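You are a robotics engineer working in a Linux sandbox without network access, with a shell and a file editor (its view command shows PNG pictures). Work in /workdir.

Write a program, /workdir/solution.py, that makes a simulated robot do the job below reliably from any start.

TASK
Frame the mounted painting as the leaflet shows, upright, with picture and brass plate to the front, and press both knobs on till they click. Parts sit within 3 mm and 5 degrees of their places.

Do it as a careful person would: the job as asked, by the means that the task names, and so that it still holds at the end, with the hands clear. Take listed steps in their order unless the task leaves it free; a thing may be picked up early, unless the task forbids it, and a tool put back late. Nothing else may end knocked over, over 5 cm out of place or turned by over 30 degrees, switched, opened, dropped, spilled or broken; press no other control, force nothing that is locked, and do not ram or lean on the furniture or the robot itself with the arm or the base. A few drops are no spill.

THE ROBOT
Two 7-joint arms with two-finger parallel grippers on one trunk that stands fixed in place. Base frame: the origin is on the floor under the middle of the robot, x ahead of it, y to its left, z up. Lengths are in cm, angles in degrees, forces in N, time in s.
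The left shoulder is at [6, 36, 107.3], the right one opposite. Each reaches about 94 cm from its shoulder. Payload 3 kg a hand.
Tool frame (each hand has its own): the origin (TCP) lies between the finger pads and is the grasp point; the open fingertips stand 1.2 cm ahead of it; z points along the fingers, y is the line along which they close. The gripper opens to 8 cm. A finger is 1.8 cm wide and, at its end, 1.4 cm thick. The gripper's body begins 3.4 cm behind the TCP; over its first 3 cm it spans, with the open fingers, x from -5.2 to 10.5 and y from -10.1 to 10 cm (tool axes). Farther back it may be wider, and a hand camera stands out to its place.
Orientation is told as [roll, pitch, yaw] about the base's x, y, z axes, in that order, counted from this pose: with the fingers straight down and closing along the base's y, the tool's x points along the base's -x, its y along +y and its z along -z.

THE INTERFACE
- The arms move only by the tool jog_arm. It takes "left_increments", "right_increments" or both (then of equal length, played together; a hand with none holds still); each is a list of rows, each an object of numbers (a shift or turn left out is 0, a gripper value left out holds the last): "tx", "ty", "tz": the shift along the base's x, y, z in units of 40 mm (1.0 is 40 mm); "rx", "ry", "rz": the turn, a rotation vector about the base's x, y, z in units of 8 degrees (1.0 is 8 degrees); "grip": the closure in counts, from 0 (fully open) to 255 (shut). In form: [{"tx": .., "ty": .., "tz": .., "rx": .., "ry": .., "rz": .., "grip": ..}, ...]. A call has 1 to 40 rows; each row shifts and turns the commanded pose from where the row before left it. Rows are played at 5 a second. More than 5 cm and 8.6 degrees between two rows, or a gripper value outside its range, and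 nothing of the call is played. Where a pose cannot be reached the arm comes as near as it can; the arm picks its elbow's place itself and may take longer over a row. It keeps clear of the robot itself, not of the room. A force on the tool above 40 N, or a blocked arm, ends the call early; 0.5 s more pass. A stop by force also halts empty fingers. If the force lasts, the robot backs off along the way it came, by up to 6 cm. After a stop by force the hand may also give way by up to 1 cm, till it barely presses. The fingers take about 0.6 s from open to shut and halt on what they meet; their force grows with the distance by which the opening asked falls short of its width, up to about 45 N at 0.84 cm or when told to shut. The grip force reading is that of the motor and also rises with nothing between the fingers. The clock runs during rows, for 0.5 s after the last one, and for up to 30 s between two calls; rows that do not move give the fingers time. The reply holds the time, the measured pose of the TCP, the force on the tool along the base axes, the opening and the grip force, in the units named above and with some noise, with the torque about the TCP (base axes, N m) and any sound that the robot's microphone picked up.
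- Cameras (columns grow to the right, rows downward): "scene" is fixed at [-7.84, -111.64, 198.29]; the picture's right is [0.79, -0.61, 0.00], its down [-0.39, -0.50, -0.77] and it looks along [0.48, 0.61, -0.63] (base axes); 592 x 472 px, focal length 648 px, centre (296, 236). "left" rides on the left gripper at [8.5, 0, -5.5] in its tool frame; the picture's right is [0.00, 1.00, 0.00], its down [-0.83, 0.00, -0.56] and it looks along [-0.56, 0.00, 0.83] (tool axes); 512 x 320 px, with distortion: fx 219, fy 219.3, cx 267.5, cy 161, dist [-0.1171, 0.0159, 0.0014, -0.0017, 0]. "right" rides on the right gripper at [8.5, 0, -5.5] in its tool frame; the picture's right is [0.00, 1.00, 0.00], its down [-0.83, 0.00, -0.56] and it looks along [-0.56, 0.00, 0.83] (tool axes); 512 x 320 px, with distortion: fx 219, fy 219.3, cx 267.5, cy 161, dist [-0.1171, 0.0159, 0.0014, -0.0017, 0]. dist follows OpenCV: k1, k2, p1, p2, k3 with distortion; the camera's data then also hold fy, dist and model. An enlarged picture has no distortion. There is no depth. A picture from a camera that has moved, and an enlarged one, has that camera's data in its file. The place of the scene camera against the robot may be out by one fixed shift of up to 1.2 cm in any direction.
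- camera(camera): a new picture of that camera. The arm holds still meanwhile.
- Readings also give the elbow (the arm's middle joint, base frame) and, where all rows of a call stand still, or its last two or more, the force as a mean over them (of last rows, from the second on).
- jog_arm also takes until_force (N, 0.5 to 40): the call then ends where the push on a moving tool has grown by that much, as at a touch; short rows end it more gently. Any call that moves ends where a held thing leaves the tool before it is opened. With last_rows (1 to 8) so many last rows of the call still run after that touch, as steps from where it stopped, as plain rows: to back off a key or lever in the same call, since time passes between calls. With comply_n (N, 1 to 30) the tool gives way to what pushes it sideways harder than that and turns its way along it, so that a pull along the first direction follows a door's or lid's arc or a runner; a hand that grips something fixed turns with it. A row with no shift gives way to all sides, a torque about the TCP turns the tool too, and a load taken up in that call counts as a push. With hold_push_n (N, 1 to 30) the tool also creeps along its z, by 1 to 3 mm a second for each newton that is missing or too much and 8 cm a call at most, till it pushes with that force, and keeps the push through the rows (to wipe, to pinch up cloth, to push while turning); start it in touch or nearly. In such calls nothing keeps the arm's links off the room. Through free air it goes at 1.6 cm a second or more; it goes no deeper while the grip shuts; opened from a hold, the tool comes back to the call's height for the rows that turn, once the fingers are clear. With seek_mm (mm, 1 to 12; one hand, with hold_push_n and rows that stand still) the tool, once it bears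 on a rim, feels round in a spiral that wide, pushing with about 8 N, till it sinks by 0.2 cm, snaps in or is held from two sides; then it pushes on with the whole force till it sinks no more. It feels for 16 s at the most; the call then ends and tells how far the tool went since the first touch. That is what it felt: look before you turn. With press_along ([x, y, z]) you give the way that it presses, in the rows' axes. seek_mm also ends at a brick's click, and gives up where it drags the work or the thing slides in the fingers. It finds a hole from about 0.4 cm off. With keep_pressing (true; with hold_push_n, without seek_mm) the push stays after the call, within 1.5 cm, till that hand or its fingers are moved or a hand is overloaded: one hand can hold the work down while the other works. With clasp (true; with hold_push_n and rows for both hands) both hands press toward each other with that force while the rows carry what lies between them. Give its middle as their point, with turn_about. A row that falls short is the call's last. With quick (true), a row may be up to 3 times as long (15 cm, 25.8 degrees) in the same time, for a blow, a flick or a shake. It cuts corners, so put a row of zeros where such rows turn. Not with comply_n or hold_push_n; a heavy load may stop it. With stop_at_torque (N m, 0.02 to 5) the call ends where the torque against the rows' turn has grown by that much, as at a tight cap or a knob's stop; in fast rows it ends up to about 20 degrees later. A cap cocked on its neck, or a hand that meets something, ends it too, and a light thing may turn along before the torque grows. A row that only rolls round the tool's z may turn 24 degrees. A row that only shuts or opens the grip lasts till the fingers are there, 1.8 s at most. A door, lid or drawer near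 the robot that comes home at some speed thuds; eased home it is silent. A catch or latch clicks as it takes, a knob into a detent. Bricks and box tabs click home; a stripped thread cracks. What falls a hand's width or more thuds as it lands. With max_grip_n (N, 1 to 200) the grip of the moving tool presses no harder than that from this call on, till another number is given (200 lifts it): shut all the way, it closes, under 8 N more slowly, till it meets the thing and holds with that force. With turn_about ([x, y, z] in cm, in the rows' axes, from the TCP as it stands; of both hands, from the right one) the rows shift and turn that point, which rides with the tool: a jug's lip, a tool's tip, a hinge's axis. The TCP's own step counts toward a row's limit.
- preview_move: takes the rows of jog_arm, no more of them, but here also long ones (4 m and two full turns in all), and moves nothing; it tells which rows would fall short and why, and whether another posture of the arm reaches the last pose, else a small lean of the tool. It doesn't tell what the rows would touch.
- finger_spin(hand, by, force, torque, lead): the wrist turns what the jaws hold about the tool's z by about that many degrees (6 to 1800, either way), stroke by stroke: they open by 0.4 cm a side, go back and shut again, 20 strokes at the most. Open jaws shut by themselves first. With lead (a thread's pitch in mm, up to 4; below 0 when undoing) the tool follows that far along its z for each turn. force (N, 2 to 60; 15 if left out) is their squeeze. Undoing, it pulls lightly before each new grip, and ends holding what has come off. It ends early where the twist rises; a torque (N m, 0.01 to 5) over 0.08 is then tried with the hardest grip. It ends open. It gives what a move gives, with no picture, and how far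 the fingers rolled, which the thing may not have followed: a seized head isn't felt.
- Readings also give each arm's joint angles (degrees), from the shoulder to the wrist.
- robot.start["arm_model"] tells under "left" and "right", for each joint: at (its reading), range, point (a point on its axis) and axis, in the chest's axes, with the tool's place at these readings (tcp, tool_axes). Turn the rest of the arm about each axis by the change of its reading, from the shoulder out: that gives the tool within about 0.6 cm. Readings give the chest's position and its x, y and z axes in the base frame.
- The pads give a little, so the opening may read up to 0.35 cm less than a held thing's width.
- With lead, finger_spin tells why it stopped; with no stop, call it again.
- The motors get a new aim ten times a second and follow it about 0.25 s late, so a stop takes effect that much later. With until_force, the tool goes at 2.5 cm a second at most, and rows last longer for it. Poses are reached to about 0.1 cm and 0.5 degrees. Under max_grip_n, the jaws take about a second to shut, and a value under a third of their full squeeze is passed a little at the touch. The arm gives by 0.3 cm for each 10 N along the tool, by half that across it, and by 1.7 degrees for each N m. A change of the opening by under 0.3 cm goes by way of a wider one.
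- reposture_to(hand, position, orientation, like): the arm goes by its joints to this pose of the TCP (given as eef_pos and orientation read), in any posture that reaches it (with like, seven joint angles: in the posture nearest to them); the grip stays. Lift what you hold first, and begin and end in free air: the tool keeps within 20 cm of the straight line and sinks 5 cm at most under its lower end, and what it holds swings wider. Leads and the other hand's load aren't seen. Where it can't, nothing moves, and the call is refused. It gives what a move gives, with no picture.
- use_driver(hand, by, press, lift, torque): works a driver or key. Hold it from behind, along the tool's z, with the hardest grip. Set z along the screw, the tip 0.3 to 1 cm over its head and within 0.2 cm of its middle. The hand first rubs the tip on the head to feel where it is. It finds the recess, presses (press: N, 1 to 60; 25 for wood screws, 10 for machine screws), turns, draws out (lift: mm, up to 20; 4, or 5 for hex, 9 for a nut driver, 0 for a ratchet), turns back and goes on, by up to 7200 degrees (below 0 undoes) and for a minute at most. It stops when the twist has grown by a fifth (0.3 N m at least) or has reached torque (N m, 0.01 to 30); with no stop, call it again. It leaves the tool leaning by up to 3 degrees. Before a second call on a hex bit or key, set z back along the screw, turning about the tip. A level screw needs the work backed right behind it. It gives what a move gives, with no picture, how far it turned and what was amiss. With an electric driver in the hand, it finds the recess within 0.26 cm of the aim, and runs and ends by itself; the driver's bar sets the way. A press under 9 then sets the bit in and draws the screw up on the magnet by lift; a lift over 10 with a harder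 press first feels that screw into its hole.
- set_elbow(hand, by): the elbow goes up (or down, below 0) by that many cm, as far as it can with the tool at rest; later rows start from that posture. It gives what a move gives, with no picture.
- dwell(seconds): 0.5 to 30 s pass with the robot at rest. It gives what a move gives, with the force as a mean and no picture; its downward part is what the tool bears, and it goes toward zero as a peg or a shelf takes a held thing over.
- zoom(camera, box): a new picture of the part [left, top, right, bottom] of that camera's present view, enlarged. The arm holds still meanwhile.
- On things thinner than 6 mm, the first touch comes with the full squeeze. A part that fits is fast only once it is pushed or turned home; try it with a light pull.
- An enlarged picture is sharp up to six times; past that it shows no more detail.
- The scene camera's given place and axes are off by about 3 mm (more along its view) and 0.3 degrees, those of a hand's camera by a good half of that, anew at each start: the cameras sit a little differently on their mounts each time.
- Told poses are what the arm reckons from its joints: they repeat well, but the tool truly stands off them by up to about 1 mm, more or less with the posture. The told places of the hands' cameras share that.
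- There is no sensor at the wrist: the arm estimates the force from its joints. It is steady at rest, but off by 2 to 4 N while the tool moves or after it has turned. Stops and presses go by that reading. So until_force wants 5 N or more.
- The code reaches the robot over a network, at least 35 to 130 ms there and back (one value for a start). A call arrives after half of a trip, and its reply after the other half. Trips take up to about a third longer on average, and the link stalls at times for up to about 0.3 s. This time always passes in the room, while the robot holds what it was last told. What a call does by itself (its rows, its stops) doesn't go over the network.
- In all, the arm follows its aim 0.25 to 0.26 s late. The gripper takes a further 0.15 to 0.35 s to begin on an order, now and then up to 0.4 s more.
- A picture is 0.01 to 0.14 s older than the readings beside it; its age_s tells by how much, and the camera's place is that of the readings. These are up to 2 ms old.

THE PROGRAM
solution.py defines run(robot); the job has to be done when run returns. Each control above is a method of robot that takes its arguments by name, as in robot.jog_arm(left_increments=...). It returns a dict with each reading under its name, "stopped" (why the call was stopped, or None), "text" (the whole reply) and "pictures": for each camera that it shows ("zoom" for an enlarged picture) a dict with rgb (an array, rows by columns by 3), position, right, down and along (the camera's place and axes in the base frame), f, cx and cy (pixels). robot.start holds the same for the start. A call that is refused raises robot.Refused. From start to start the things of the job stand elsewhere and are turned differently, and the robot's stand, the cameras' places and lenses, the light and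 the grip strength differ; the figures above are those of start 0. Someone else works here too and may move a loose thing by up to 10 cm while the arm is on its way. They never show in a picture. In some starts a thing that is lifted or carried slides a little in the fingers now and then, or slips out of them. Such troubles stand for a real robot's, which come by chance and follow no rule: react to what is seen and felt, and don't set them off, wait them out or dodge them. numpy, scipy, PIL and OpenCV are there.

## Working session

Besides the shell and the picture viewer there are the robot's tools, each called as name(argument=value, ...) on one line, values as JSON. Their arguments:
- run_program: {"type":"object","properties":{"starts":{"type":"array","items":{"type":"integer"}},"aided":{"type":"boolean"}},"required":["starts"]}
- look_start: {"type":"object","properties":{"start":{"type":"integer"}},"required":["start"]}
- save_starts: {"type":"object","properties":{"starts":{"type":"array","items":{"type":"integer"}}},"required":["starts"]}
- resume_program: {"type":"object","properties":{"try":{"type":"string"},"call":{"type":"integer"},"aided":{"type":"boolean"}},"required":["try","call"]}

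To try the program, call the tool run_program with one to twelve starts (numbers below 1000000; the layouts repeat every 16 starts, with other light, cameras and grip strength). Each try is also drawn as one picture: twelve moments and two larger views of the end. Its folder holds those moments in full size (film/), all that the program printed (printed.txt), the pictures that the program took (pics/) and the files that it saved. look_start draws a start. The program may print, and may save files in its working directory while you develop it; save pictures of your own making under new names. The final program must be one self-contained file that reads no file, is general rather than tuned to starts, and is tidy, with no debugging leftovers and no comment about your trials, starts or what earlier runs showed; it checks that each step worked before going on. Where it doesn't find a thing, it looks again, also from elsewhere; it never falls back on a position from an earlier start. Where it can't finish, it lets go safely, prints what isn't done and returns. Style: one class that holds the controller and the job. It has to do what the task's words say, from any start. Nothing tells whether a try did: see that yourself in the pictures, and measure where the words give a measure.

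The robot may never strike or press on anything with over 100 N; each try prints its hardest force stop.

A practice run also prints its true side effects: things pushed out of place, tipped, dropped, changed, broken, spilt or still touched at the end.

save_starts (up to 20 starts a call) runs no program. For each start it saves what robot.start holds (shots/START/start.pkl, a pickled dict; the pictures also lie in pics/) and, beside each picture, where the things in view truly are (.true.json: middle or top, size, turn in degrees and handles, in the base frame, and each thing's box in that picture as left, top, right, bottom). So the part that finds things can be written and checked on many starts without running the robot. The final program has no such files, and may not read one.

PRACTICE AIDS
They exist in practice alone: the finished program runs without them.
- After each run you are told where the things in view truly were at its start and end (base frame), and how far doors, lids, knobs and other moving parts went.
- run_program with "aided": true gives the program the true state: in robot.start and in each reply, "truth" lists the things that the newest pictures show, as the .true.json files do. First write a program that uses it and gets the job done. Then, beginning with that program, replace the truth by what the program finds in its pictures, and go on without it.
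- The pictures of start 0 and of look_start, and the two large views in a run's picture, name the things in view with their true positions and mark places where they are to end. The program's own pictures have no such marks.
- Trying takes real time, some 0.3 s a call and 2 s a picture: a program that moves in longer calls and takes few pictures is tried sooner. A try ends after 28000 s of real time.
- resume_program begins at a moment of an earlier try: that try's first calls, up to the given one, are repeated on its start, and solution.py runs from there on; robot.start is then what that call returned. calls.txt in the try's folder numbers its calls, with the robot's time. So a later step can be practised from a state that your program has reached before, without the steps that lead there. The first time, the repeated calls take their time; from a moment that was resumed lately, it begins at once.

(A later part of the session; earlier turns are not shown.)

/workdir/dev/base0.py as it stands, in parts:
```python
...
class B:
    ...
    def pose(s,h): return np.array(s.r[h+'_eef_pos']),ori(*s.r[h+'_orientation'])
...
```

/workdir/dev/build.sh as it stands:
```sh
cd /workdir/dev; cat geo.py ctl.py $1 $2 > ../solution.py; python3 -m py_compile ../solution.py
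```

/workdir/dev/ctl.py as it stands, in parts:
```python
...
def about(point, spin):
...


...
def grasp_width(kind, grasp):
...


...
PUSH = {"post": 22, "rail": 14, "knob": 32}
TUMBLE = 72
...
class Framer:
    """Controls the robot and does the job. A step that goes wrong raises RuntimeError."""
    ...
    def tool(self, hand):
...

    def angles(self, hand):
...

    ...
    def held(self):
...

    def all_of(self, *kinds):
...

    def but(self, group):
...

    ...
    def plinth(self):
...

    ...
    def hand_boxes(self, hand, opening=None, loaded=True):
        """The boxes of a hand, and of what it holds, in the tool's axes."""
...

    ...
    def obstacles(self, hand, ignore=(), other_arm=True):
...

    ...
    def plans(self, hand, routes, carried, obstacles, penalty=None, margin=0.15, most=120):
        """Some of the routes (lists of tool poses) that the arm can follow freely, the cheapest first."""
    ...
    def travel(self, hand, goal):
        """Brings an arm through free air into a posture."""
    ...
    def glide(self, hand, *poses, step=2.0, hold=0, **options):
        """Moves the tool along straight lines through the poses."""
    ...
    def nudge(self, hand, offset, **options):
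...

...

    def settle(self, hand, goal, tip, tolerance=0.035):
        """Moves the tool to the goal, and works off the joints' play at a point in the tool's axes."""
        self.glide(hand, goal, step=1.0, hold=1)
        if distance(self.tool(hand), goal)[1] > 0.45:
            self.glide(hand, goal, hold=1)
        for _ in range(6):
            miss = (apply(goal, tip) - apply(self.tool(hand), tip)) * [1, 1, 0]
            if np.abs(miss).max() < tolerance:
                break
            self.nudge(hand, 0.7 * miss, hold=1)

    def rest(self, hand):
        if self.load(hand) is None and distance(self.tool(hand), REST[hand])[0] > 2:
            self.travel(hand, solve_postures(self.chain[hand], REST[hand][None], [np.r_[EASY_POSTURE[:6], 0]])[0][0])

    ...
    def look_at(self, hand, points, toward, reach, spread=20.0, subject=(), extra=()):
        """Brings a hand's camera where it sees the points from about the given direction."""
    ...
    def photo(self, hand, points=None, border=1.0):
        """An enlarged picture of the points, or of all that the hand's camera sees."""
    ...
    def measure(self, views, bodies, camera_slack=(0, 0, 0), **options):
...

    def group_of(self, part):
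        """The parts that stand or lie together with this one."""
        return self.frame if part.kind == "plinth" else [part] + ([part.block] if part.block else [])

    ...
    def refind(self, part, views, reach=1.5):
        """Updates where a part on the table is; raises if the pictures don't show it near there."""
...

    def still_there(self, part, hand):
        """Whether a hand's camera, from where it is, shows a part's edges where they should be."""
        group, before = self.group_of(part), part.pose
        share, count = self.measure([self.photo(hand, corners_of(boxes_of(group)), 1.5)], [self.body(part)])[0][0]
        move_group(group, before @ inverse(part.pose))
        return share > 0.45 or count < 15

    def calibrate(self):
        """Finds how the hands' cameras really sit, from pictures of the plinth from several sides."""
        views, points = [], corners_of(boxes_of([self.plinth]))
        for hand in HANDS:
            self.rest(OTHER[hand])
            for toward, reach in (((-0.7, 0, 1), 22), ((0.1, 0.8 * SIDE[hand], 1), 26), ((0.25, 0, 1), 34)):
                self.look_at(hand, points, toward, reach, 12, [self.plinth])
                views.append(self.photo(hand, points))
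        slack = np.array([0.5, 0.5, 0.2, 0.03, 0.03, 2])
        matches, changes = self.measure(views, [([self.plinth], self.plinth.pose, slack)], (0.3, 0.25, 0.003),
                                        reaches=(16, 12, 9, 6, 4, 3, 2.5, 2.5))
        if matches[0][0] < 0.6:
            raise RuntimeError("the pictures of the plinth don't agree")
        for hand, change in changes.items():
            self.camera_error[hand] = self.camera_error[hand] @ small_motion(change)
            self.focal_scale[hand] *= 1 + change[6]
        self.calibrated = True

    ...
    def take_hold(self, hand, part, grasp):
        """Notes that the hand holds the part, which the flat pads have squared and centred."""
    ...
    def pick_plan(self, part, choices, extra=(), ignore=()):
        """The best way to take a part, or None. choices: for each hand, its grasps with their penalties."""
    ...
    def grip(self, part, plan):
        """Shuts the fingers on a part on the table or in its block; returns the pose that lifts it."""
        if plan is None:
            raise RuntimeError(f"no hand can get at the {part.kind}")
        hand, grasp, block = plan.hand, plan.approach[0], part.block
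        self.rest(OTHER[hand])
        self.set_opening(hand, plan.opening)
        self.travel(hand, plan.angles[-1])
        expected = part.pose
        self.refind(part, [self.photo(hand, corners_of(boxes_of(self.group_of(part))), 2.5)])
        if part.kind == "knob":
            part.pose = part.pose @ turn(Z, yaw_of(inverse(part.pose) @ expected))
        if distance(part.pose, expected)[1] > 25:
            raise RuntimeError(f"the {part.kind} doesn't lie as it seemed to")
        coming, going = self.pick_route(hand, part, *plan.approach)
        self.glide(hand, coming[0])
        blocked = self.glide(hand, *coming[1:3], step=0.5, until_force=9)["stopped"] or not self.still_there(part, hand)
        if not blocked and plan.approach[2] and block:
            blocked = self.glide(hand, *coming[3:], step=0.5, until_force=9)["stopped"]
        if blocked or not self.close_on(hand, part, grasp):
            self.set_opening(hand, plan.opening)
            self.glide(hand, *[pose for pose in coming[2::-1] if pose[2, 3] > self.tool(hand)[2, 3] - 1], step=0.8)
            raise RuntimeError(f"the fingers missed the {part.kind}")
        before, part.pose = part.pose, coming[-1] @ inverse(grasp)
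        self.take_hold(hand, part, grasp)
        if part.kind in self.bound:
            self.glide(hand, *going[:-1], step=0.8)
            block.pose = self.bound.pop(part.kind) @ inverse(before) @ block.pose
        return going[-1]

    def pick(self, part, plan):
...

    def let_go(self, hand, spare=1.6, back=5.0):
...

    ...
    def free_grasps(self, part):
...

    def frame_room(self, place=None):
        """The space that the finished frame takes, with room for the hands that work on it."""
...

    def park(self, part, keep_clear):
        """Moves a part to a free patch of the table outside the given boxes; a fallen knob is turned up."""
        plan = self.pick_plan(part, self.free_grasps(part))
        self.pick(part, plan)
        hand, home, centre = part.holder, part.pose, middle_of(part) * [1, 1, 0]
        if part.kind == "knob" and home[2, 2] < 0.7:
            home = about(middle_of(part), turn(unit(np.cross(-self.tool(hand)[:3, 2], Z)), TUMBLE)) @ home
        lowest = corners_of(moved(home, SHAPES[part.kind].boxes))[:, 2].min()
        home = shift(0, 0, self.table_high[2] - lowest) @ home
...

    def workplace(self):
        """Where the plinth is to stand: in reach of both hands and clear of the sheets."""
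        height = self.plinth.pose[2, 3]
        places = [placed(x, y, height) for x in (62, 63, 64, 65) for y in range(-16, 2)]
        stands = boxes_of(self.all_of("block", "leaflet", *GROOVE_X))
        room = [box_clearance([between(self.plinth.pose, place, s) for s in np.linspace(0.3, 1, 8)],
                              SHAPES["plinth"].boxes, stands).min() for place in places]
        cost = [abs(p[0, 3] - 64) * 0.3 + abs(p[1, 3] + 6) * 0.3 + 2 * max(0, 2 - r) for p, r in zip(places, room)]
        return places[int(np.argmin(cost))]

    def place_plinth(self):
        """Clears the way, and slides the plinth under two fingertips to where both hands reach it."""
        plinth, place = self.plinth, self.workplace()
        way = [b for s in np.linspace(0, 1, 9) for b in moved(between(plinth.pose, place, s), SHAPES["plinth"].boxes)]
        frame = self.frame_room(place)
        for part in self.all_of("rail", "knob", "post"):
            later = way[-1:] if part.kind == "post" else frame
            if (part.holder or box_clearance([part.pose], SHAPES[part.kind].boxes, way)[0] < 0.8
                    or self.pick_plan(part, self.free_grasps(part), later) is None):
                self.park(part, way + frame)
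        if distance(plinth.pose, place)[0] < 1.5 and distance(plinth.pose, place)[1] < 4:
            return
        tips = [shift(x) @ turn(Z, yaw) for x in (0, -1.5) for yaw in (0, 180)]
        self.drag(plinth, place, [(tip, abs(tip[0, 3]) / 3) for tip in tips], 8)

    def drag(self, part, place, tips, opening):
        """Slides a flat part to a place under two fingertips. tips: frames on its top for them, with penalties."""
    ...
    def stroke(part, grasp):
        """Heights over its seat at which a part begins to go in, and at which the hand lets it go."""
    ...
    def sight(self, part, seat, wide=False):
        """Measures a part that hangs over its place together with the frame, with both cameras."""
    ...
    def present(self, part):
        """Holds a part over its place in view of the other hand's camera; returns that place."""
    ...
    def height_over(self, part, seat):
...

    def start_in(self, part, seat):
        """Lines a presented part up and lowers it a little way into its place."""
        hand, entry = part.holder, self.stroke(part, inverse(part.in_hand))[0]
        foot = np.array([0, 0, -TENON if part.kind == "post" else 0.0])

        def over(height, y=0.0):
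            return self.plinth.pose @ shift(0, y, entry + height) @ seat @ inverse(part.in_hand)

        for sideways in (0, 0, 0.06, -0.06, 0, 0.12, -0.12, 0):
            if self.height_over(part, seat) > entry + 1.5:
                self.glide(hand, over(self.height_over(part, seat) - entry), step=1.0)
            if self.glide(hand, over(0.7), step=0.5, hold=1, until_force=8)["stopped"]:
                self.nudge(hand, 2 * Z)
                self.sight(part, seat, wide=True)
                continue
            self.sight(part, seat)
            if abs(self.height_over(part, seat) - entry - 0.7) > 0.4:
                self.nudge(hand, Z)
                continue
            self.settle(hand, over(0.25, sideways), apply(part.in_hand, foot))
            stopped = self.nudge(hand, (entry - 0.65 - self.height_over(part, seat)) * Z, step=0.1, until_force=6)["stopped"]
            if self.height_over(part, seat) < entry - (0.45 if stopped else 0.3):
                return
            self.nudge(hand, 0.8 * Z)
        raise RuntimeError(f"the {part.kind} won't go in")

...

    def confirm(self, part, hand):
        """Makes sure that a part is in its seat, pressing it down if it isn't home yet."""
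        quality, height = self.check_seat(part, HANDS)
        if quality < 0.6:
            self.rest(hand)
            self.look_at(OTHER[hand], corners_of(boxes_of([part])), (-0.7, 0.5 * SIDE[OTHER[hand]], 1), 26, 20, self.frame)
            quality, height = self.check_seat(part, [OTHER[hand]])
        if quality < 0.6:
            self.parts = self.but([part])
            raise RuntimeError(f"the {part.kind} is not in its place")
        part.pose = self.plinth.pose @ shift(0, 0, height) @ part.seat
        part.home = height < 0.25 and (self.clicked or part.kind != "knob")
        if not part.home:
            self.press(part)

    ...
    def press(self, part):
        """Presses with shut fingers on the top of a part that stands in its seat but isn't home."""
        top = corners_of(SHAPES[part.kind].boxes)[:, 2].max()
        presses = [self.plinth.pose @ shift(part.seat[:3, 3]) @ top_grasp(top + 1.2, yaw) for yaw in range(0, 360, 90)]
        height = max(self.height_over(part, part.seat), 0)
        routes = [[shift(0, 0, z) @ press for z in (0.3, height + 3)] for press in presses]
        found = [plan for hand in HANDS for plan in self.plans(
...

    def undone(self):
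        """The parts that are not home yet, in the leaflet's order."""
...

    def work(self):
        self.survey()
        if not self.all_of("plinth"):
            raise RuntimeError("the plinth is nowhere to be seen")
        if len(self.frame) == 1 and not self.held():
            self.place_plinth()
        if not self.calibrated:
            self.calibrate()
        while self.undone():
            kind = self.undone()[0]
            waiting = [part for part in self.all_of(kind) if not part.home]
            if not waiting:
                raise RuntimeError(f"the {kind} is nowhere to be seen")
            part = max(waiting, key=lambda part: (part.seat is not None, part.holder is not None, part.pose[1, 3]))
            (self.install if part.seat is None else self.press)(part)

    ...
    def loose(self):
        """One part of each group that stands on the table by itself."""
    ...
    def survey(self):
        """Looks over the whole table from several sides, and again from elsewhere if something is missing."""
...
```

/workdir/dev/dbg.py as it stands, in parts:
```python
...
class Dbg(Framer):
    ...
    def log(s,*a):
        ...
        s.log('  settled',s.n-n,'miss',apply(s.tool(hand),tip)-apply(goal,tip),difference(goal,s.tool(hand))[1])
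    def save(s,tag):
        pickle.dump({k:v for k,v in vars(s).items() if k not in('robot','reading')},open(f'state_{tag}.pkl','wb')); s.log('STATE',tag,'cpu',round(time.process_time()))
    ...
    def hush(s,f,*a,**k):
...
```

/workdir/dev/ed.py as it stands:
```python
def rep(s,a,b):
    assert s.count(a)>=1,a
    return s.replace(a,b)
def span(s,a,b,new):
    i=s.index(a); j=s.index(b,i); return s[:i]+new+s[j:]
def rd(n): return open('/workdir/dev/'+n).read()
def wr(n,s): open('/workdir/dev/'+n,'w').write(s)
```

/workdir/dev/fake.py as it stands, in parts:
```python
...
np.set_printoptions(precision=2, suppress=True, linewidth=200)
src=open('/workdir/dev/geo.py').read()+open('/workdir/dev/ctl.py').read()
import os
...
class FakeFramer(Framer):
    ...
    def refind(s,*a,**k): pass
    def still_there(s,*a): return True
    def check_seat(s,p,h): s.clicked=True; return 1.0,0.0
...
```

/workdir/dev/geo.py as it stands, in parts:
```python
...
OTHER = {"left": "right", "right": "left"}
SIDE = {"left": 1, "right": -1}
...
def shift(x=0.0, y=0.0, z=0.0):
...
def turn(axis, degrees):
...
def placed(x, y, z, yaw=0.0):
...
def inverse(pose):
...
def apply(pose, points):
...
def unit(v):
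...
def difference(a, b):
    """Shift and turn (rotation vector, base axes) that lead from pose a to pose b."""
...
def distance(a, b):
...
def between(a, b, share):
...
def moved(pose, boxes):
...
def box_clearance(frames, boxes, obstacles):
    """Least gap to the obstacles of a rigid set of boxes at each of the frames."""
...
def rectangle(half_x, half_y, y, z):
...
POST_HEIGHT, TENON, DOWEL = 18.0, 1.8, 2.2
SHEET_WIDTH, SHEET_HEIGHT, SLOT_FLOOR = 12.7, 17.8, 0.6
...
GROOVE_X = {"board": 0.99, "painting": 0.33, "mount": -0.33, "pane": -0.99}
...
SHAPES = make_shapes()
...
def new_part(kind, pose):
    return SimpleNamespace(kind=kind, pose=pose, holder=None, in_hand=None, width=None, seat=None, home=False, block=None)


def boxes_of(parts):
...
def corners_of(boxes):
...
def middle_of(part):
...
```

View /tmp/a.png

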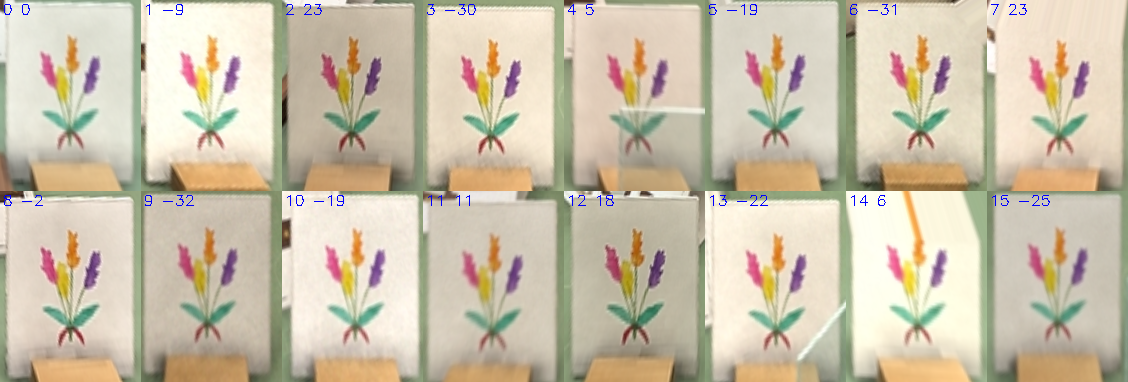

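```bash
cd /workdir/dev && cp ctl.py ctl_v4.py && cp geo.py geo_v4.py && cat > /tmp/e1.py <<'E'
import sys; sys.path.insert(0,'/workdir/dev')
from ed import *
s=rd('ctl.py')
# settle
s=span(s,'    def settle(self','    def rest(self','''    def settle(self, hand, goal, tip, tolerance=0.03):
        """Moves the tool to the goal and, sinking a little, works off the joints' play at a point in its axes."""
        self.glide(hand, goal, step=1.0, hold=1)
        if distance(self.tool(hand), goal)[1] > 0.45:
            self.glide(hand, goal, hold=1)
        for k in range(7):
            miss = (apply(goal, tip) - apply(self.tool(hand), tip)) * [1, 1, 0]
            if k and np.abs(miss).max() < tolerance:
                break
            self.nudge(hand, 0.7 * miss - (0.04 if k else 0.15) * Z, hold=1)

''')
# calibrate
s=span(s,'        matches, changes = self.measure(views, [([self.plinth]','        for hand, change in changes','''        changes = self.measure(views, [([self.plinth], self.plinth.pose, slack)], (0.3, 0.25, 0.003),
                               reaches=(16, 12, 9, 6, 4, 3, 2.5, 2.5))[1]
        if min(self.agreement([self.plinth], [view]) for view in views) < 0.5:
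            raise RuntimeError("the pictures of the plinth don't agree")
''')
s=rep(s,'''    def group_of(self, part):''','''    def agreement(self, group, views):
        """The share of a group's edges that the pictures show just where they should be."""
        return self.measure(views, [(group, group[0].pose, np.zeros(6))], reaches=(3,))[0][0][0]

    def group_of(self, part):''')
s=rep(s,'''    def still_there(self''','''    def examine(self, knob):
        """Looks closely from two sides at a knob that may have fallen over."""
        hand, points = "left" if knob.pose[1, 3] > -6 else "right", corners_of(boxes_of([knob]))
        self.rest(OTHER[hand])
        views = []
        for side in (1, -1):
            self.look_at(hand, points, (-0.4, 0.6 * side, 1), 19, 16, [knob])
            views.append(self.photo(hand, points, 3.0))
        self.refind(knob, views)

    def still_there(self''')
# parking
s=span(s,'    def park(self','    def workplace(self','''    def free_places(self, part, attitude, keep_clear):
        """Poses outside the given boxes at which a part can be left, and a penalty for each."""
        if part.kind in GROOVE_X:
            slots = [block.pose @ placed(0, 0, SLOT_FLOOR, yaw) for block in self.loose() if block.kind == "block"
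                     for yaw in (0, 180)]
            return np.reshape(slots, (-1, 4, 4)), np.zeros(len(slots))
        boxes = SHAPES[part.kind].boxes
        centre = (attitude @ boxes[0][0])[:3, 3]
        lying = shift(-centre[0], -centre[1], self.table_high[2] - corners_of(moved(attitude, boxes))[:, 2].min()) @ attitude
        spots = np.array(list(itertools.product(range(58, 86, 2), range(-72, 40, 2), (0, 20, -20, 45, -45, 90, -90))))
        poses = np.array([placed(x, y, 0, yaw) for x, y, yaw in spots]) @ lying
        corners = corners_of(boxes) @ poses[:, :3, :3].transpose(0, 2, 1) + poses[:, None, :3, 3]
        inside = ((corners[..., :2] > self.table_low[:2] + 2) & (corners[..., :2] < self.table_high[:2] - 2)).all((1, 2))
        room = box_clearance(poses, boxes, boxes_of(self.but([part])) + keep_clear)
        penalty = np.linalg.norm(spots[:, :2] - centre[:2], axis=1) / 25 + np.abs(spots[:, 2]) / 120
        good = inside & (room > 1.0)
        return poses[good], (penalty + np.maximum(4 - room, 0) / 2)[good]

    def parking_plan(self, part, hand, grasp, keep_clear):
        """How a hand that holds a part with the grasp can put it down, or None. A fallen knob is turned up."""
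        attitude = part.origin if part.holder else part.pose
        if part.kind == "knob" and attitude[2, 2] < 0.7:
            attitude = about(attitude[:3, 3], turn(unit(np.cross(-(attitude @ grasp)[:3, 2], Z)), TUMBLE)) @ attitude
        poses, penalty = self.free_places(part, attitude, keep_clear)
        found = self.plans(hand, np.stack([poses @ grasp, shift(0, 0, 5) @ poses @ grasp], 1),
                           self.hand_boxes(hand, grasp_width(part.kind, grasp) + 1.6, loaded=False),
                           self.obstacles(hand, [part], other_arm=False) + keep_clear, penalty)
        return found[0] if found else None

    def park(self, part, keep_clear):
        """Moves a part to a free patch of the table outside the given boxes."""
        if part.holder is None:
            options = []
            for hand, grasps in self.free_grasps(part).items():
                plan = self.pick_plan(part, {hand: grasps})
                parking = plan and self.parking_plan(part, hand, plan.approach[0], keep_clear)
                if parking:
                    options.append((plan.cost + parking.cost, hand, plan))
            if not options:
                raise RuntimeError(f"no hand can move the {part.kind} aside")
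            self.pick(part, min(options)[2])
        hand, grasp = part.holder, inverse(part.in_hand)
        plan = self.parking_plan(part, hand, grasp, keep_clear) or self.parking_plan(part, hand, grasp, [])
        if plan is None:
            raise RuntimeError(f"there is no room for the {part.kind}")
        self.rest(OTHER[hand])
        self.travel(hand, plan.angles[-1])
        self.glide(hand, shift(0, 0, 2.5) @ plan.route[0])
        self.nudge(hand, -2.6 * Z, step=0.3, until_force=6)
        self.let_go(hand, back=6.5)
        part.pose = plan.route[0] @ inverse(grasp)
        if part.kind not in GROOVE_X:
            self.refind(part, [self.photo(hand, corners_of(boxes_of([part])), 3.5)], 2.5)

''')
s=rep(s,'''        for part in self.all_of("rail", "knob", "post"):
            later''','''        for part in self.all_of("rail") + self.all_of("post") + self.all_of("knob"):
            later''')
s=rep(s,'''            if (part.holder or box_clearance([part.pose]''','''            if (box_clearance([part.pose]''')
s=rep(s,'''        self.take_hold(hand, part, grasp)
        if part.kind in self.bound:''','''        self.take_hold(hand, part, grasp)
        part.origin = part.pose
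        if part.kind in self.bound:''')
# insertion
s=span(s,'    def start_in(self','    def confirm(self','''    def over(self, part, seat, height, aside=(0.0, 0.0), tilt=0.0):
        """The tool's pose that holds a part at a height over its entry; a tilt lifts one of a sheet's corners."""
        entry = self.stroke(part, inverse(part.in_hand))[0]
        tilting = about(seat[:3, 3] + np.sign(tilt) * SHEET_WIDTH / 2 * Y, turn(X, -tilt))
        return self.plinth.pose @ shift(*aside, entry + height) @ tilting @ seat @ inverse(part.in_hand)

    def depth(self, part, seat):
        """How far the highest corner of a part's foot has gone in."""
        middle, half = SHAPES[part.kind].boxes[0]
        foot = apply(inverse(self.plinth.pose @ seat) @ part.pose, rectangle(*half[:2], 0, 0))
        return self.stroke(part, inverse(part.in_hand))[0] - foot[:, 2].max()

    def close_in(self, part, seat):
        """Brings a part just over its entry and measures it there."""
        hand = part.holder
        for _ in range(3):
            if self.depth(part, seat) < -1.5:
                self.glide(hand, self.over(part, seat, -self.depth(part, seat)), step=1.0)
            if self.glide(hand, self.over(part, seat, 0.7), step=0.5, hold=1, until_force=8)["stopped"]:
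                self.nudge(hand, 2 * Z)
                self.sight(part, seat, wide=True)
                continue
            self.sight(part, seat)
            if abs(self.depth(part, seat) + 0.7) < 0.4:
                return
            self.nudge(hand, Z)
        raise RuntimeError(f"the {part.kind} can't be brought over its place")

    def try_entry(self, part, seat, aside):
        """Lowers a part a little way into its place, and tells whether it went in.

        A sheet goes in with one corner, slides to the floor of that groove, and is then set straight.
        """
        hand, is_sheet = part.holder, part.kind in GROOVE_X
        side = SIDE[hand] * is_sheet
        tip = np.array([0, side * SHEET_WIDTH / 2, -TENON * (part.kind == "post")])
        self.settle(hand, self.over(part, seat, 0.6, aside - (0, 0.25 * side), 3.5 * side), apply(part.in_hand, tip))
        lowest = self.depth(part, seat) + SHEET_WIDTH * np.sin(np.radians(3.5)) * is_sheet
        stopped = self.nudge(hand, (lowest - (0.5 if is_sheet else 0.65)) * Z, step=0.1, until_force=6)["stopped"]
        if is_sheet and not stopped:
            way = ((-0.5, 0.17, 3.5), (-0.5, 0.17, 0), (-0.9, 0.1, 0))
            stopped = self.glide(hand, *[self.over(part, seat, height, (aside[0], y * side), tilt * side)
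                                         for height, y, tilt in way], step=0.2, until_force=8)["stopped"]
        if part.kind not in ("post", "knob") and self.depth(part, seat) > 0.3:
            self.sight(part, seat)
        return self.depth(part, seat) > (0.45 if stopped else 0.3)

    def start_in(self, part, seat):
        """Feels for the entry in a widening spiral, looking again in between."""
        compact = part.kind in ("post", "knob")
        for k in range(16 if compact else 8):
            if k % 4 == 0 or not compact:
                self.close_in(part, seat)
            if self.try_entry(part, seat, 0.045 * np.sqrt(k) * np.array([np.cos(2.4 * k), np.sin(2.4 * k)])):
                return
            self.nudge(part.holder, (0.8 if compact else 2.0) * Z)
        raise RuntimeError(f"the {part.kind} won't go in")

    def push_home(self, part, seat):
        """Lowers a sheet as far as the fingers can go with it; presses any other part into its place."""
        hand, force = part.holder, PUSH.get(part.kind)
        if force:
            self.nudge(hand, -(self.height_over(part, seat) + 0.5 + 0.03 * force) * Z, step=0.15, until_force=force)
            return
        for _ in range(4):
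            entry, release = self.stroke(part, inverse(part.in_hand))
            way = [self.over(part, seat, height) for height in (-self.depth(part, seat), release - entry)]
            self.glide(hand, *way, step=0.5, until_force=9)
            if self.height_over(part, seat) < release + 1.0:
                return
            self.nudge(hand, 0.3 * Z)
            self.sight(part, seat, wide=True)
            if self.depth(part, seat) < 0.1:
                break
        raise RuntimeError(f"the {part.kind} jams in its grooves")

    def install(self, part):
        """Fetches a part, lines it up over its place, lowers it home and checks that it sits there."""
        seat = self.present(part)
        hand, self.clicked = part.holder, False
        try:
            self.start_in(part, seat)
            self.push_home(part, seat)
        except RuntimeError:
            if part.holder:
                self.nudge(hand, max(self.depth(part, seat) + 3, 0) * Z, step=0.8)
            if part.holder or self.depth(part, seat) < 0.3:
                raise
        self.let_go(hand, 1.2)
        part.seat, self.parts = seat, self.but([part]) + [part]
        self.confirm(part, hand)

''')
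s=rep(s,'''        height = max(self.height_over(part, part.seat), 0)
        routes''','''        height = max(self.height_over(part, part.seat), 4.5 * (part.kind in GROOVE_X))
        routes''')
s=span(s,'    def work(self','        while self.undone','''    def work(self):
        self.survey()
        if not self.all_of("plinth"):
            raise RuntimeError("the plinth is nowhere to be seen")
        if not self.calibrated:
            self.calibrate()
        for part in self.held():
            if part.kind != self.undone()[0] or not self.plinth.home:
                self.park(part, self.frame_room())
        for part in self.loose():
            if part.kind == "knob" and part.pose[2, 2] < 0.7 and not self.held():
                self.examine(part)
        if len(self.frame) == 1 and not self.held():
            self.place_plinth()
''')
s=rep(s,'''        if distance(plinth.pose, place)[0] < 1.5 and distance(plinth.pose, place)[1] < 4:
            return
        tips = [shift(x) @ turn(Z, yaw) for x in (0, -1.5) for yaw in (0, 180)]
        self.drag(plinth, place, [(tip, abs(tip[0, 3]) / 3) for tip in tips], 8)
''','''        if distance(plinth.pose, place)[0] > 2.5 or distance(plinth.pose, place)[1] > 5:
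            tips = [shift(x) @ turn(Z, yaw) for x in (0, -1.5) for yaw in (0, 180)]
            self.drag(plinth, place, [(tip, abs(tip[0, 3]) / 3) for tip in tips], 8)
        plinth.home = True
''')
wr('ctl.py',s)
g=rd('geo.py')
g=rep(g,'''    return SimpleNamespace(kind=kind, pose=pose, holder=None, in_hand=None, width=None, seat=None, home=False, block=None)''','''    return SimpleNamespace(kind=kind, pose=pose, block=None, seat=None, home=False,
                           holder=None, in_hand=None, width=None, origin=None)''')
wr('geo.py',g)
d=rd('dbg.py')
d=rep(d,"    def save(s,tag):",'''    def try_entry(s,part,seat,aside):
        r=Framer.try_entry(s,part,seat,aside); P=inverse(s.plinth.pose@shift(seat[:3,3]))@part.pose
        s.log('TAP',part.kind,part.holder,aside,'in' if r else 'OUT','depth',round(s.depth(part,seat),2),'foot',apply(P,[0,0,-TENON*(part.kind=='post')])[:2],difference(s.plinth.pose@seat,part.pose)[1]); return r
    def agreement(s,g,v):
        r=s.hush(Framer.agreement,g,v); s.log('  agree',round(r,2)); return r
    def examine(s,k):
        s.log('NOTE examine',middle_of(k),round(k.pose[2,2],1)); Framer.examine(s,k)
    def save(s,tag):''')
d=rep(d,"MAXT=4","MAXT=6")
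wr('dbg.py',d)
E
python3 /tmp/e1.py && sed -i 's/    def still_there(s,\*a): return True/    def still_there(s,*a): return True\n    def agreement(s,*a): return 1.0/' fake.py && export OMP_NUM_THREADS=1 OPENBLAS_NUM_THREADS=1 && (python3 fake.py 0 1 2 3 4 5 6 7 > /tmp/f1 2>&1 & python3 fake.py 8 9 10 11 12 13 14 15 > /tmp/f2 2>&1; wait; cat /tmp/f1 /tmp/f2 | cut -c1-200)
```

```text
0 OK 369 calls 76 pics 27 s park rail [60. 18.]; park post [78. 30.]; park knob [ 60. -26.]; park knob [ 58. -32.]; slide mount [-4.  0.] -10; board l (0, 30) y0 c3.7; painting r (0, 6) y0 c1.3
1 OK 368 calls 76 pics 29 s park rail [ 64. -50.]; park post [72. 28.]; park knob [ 58. -26.]; park knob [58. 18.]; slide mount [-5. -3.] 0; board l (0, 24) y0 c2.8; painting r (0, 30) y0 c3.2
2 OK 377 calls 78 pics 30 s park rail [ 60. -32.]; park post [ 66. -62.]; park knob [58. 22.]; park knob [ 58. -64.]; slide pane [ 1. -2.] -50; slide painting [2. 0.] -10; slide pane [1. 4.] -30; boar
3 OK 373 calls 76 pics 29 s park rail [ 60. -28.]; park post [70. 26.]; park knob [58. 18.]; park knob [ 78. -58.]; slide pane [ 1. -6.] -40; board l (0, 36) y0 c6.0; painting r (0, 6) y0 c1.4
4 OK 350 calls 75 pics 24 s park rail [ 60. -32.]; park post [58. 18.]; park knob [ 66. -42.]; park knob [ 68. -36.]; board l (0, 30) y0 c5.9; painting r (0, 6) y0 c3.2
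5 OK 360 calls 75 pics 28 s park rail [60. 18.]; park post [ 68. -44.]; park knob [ 62. -38.]; park knob [ 58. -26.]; board l (0, 24) y0 c3.0; painting r (0, 12) y0 c2.1; pane r (0, 6) y0 c1.6
6 OK 342 calls 75 pics 27 s park rail [ 62. -50.]; park post [ 68. -66.]; park knob [58. 18.]; park knob [ 58. -32.]; board l (0, 18) y3 c3.1; painting r (0, 36) y-3 c5.3
7 OK 359 calls 75 pics 27 s park rail [60. 20.]; park post [ 84. -46.]; park knob [ 58. -26.]; park knob [ 58. -42.]; board l (0, 12) y3 c2.8; painting r (0, 30) y0 c4.3
8 OK 376 calls 76 pics 28 s park rail [ 76. -60.]; park post [84. 36.]; park knob [ 58. -26.]; park knob [ 58. -54.]; slide pane [ 3. -5.] -20; board l (0, 12) y3 c2.5
9 OK 364 calls 75 pics 30 s park rail [ 60. -32.]; park post [80. 34.]; park knob [ 58. -48.]; park knob [58. 18.]; board l (0, 30) y0 c3.3; painting r (0, 6) y0 c1.3
10 OK 348 calls 75 pics 30 s park rail [ 60. -34.]; park post [ 66. -58.]; park knob [ 68. -40.]; park knob [ 66. -46.]; board l (0, 42) y0 c7.3; painting r (0, 12) y0 c1.8; mount r (0, 6) y0 c0.7
11 OK 372 calls 75 pics 30 s park rail [60. 18.]; park post [76. 32.]; park knob [ 58. -26.]; park knob [ 58. -40.]; board l (0, 24) y3 c3.6; painting r (0, 18) y0 c2.5
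12 OK 365 calls 75 pics 29 s park rail [64. 18.]; park post [68. 34.]; park knob [ 58. -36.]; park knob [58. 18.]; board l (0, 36) y0 c5.4; painting r (0, 12) y0 c1.9
13 OK 362 calls 75 pics 29 s park rail [ 62. -46.]; park post [58. 20.]; park knob [ 60. -26.]; park knob [ 58. -32.]; board l (0, 12) y0 c1.9; painting r (0, 12) y3 c3.3
14 OK 363 calls 75 pics 29 s park rail [ 60. -52.]; park post [72. 24.]; park knob [ 58. -36.]; park knob [58. 18.]; painting r (0, 36) y0 c4.4
15 OK 370 calls 76 pics 30 s park rail [ 60. -46.]; park post [68. 28.]; park knob [ 60. -26.]; park knob [58. 18.]; slide mount [-6. -2.] -20; board l (0, 42) y3 c5.5; painting r (0, 6) y0 c1.3
```

```bash
cd /workdir/dev && cat > /tmp/e1.py <<'E'
import sys; sys.path.insert(0,'/workdir/dev')
from ed import *
s=rd('ctl.py')
s=span(s,'        inside = ((corners[..., :2]','    def parking_plan','''        brink = np.minimum(corners[..., :2] - self.table_low[:2], self.table_high[:2] - corners[..., :2]).min((1, 2))
        room = box_clearance(poses, boxes, boxes_of(self.but([part])) + keep_clear)
        penalty = np.linalg.norm(spots[:, :2] - centre[:2], axis=1) / 25 + np.abs(spots[:, 2]) / 120
        penalty += np.maximum(4 - room, 0) / 2 + np.maximum((9 if part.kind == "knob" else 3) - brink, 0) / 3
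        good = (brink > 2) & (room > 1)
        return poses[good], penalty[good]

''')
wr('ctl.py',s)
E
python3 /tmp/e1.py && export OMP_NUM_THREADS=1 OPENBLAS_NUM_THREADS=1 && (python3 fake.py 0 1 2 3 4 5 6 7 > /tmp/f1 2>&1 & python3 fake.py 8 9 10 11 12 13 14 15 > /tmp/f2 2>&1; wait; cat /tmp/f1 /tmp/f2 | cut -c1-140); sh build.sh dbg.py
```

```text
0 OK 371 calls 76 pics 28 s park rail [62. 18.]; park post [78. 30.]; park knob [ 64. -60.]; park knob [ 60. -26.]; slide mount [-4.  0.] -1
1 OK 367 calls 76 pics 29 s park rail [ 64. -50.]; park post [72. 28.]; park knob [ 66. -64.]; park knob [ 70. -32.]; slide mount [-5. -3.] 
2 OK 382 calls 78 pics 29 s park rail [ 60. -32.]; park post [ 66. -62.]; park knob [ 78. -64.]; park knob [ 62. -68.]; slide pane [ 1. -2.]
3 OK 376 calls 76 pics 30 s park rail [ 60. -28.]; park post [70. 26.]; park knob [ 78. -58.]; park knob [ 72. -62.]; slide pane [ 1. -6.] -
4 OK 350 calls 75 pics 26 s park rail [ 60. -32.]; park post [60. 20.]; park knob [ 66. -42.]; park knob [ 68. -36.]; board l (0, 30) y0 c5.
5 OK 361 calls 75 pics 28 s park rail [60. 18.]; park post [ 68. -40.]; park knob [ 82. -32.]; park knob [ 66. -46.]; board l (0, 24) y0 c3.
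6 OK 335 calls 75 pics 24 s park rail [ 62. -50.]; park post [ 68. -66.]; park knob [ 68. -44.]; park knob [ 66. -40.]; board l (0, 18) y3 c
7 OK 355 calls 75 pics 28 s park rail [60. 20.]; park post [ 84. -46.]; park knob [ 82. -38.]; park knob [ 82. -52.]; board l (0, 12) y3 c2.
8 OK 375 calls 76 pics 29 s park rail [ 76. -60.]; park post [84. 36.]; park knob [ 68. -66.]; park knob [ 60. -26.]; slide pane [ 3. -5.] -
9 OK 361 calls 75 pics 30 s park rail [ 60. -32.]; park post [80. 34.]; park knob [ 74. -34.]; park knob [ 68. -36.]; board l (0, 30) y0 c3.
10 OK 348 calls 75 pics 31 s park rail [ 60. -34.]; park post [ 66. -58.]; park knob [ 68. -40.]; park knob [ 66. -46.]; board l (0, 42) y0 
11 OK 367 calls 75 pics 29 s park rail [60. 18.]; park post [76. 32.]; park knob [68. 26.]; park knob [ 60. -26.]; board l (0, 24) y3 c3.6; 
12 OK 372 calls 75 pics 28 s park rail [64. 18.]; park post [68. 34.]; park knob [ 76. -64.]; park knob [82. 32.]; board l (0, 36) y0 c5.4; 
13 OK 364 calls 75 pics 29 s park rail [ 62. -46.]; park post [58. 20.]; park knob [ 68. -52.]; park knob [ 72. -58.]; board l (0, 12) y0 c1
14 OK 357 calls 75 pics 28 s park rail [ 60. -52.]; park post [72. 24.]; park knob [ 68. -62.]; park knob [72. 30.]; painting r (0, 36) y0 c
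15 OK 373 calls 76 pics 29 s park rail [ 60. -46.]; park post [68. 28.]; park knob [ 68. -38.]; park knob [ 82. -32.]; slide mount [-6. -2.]
```

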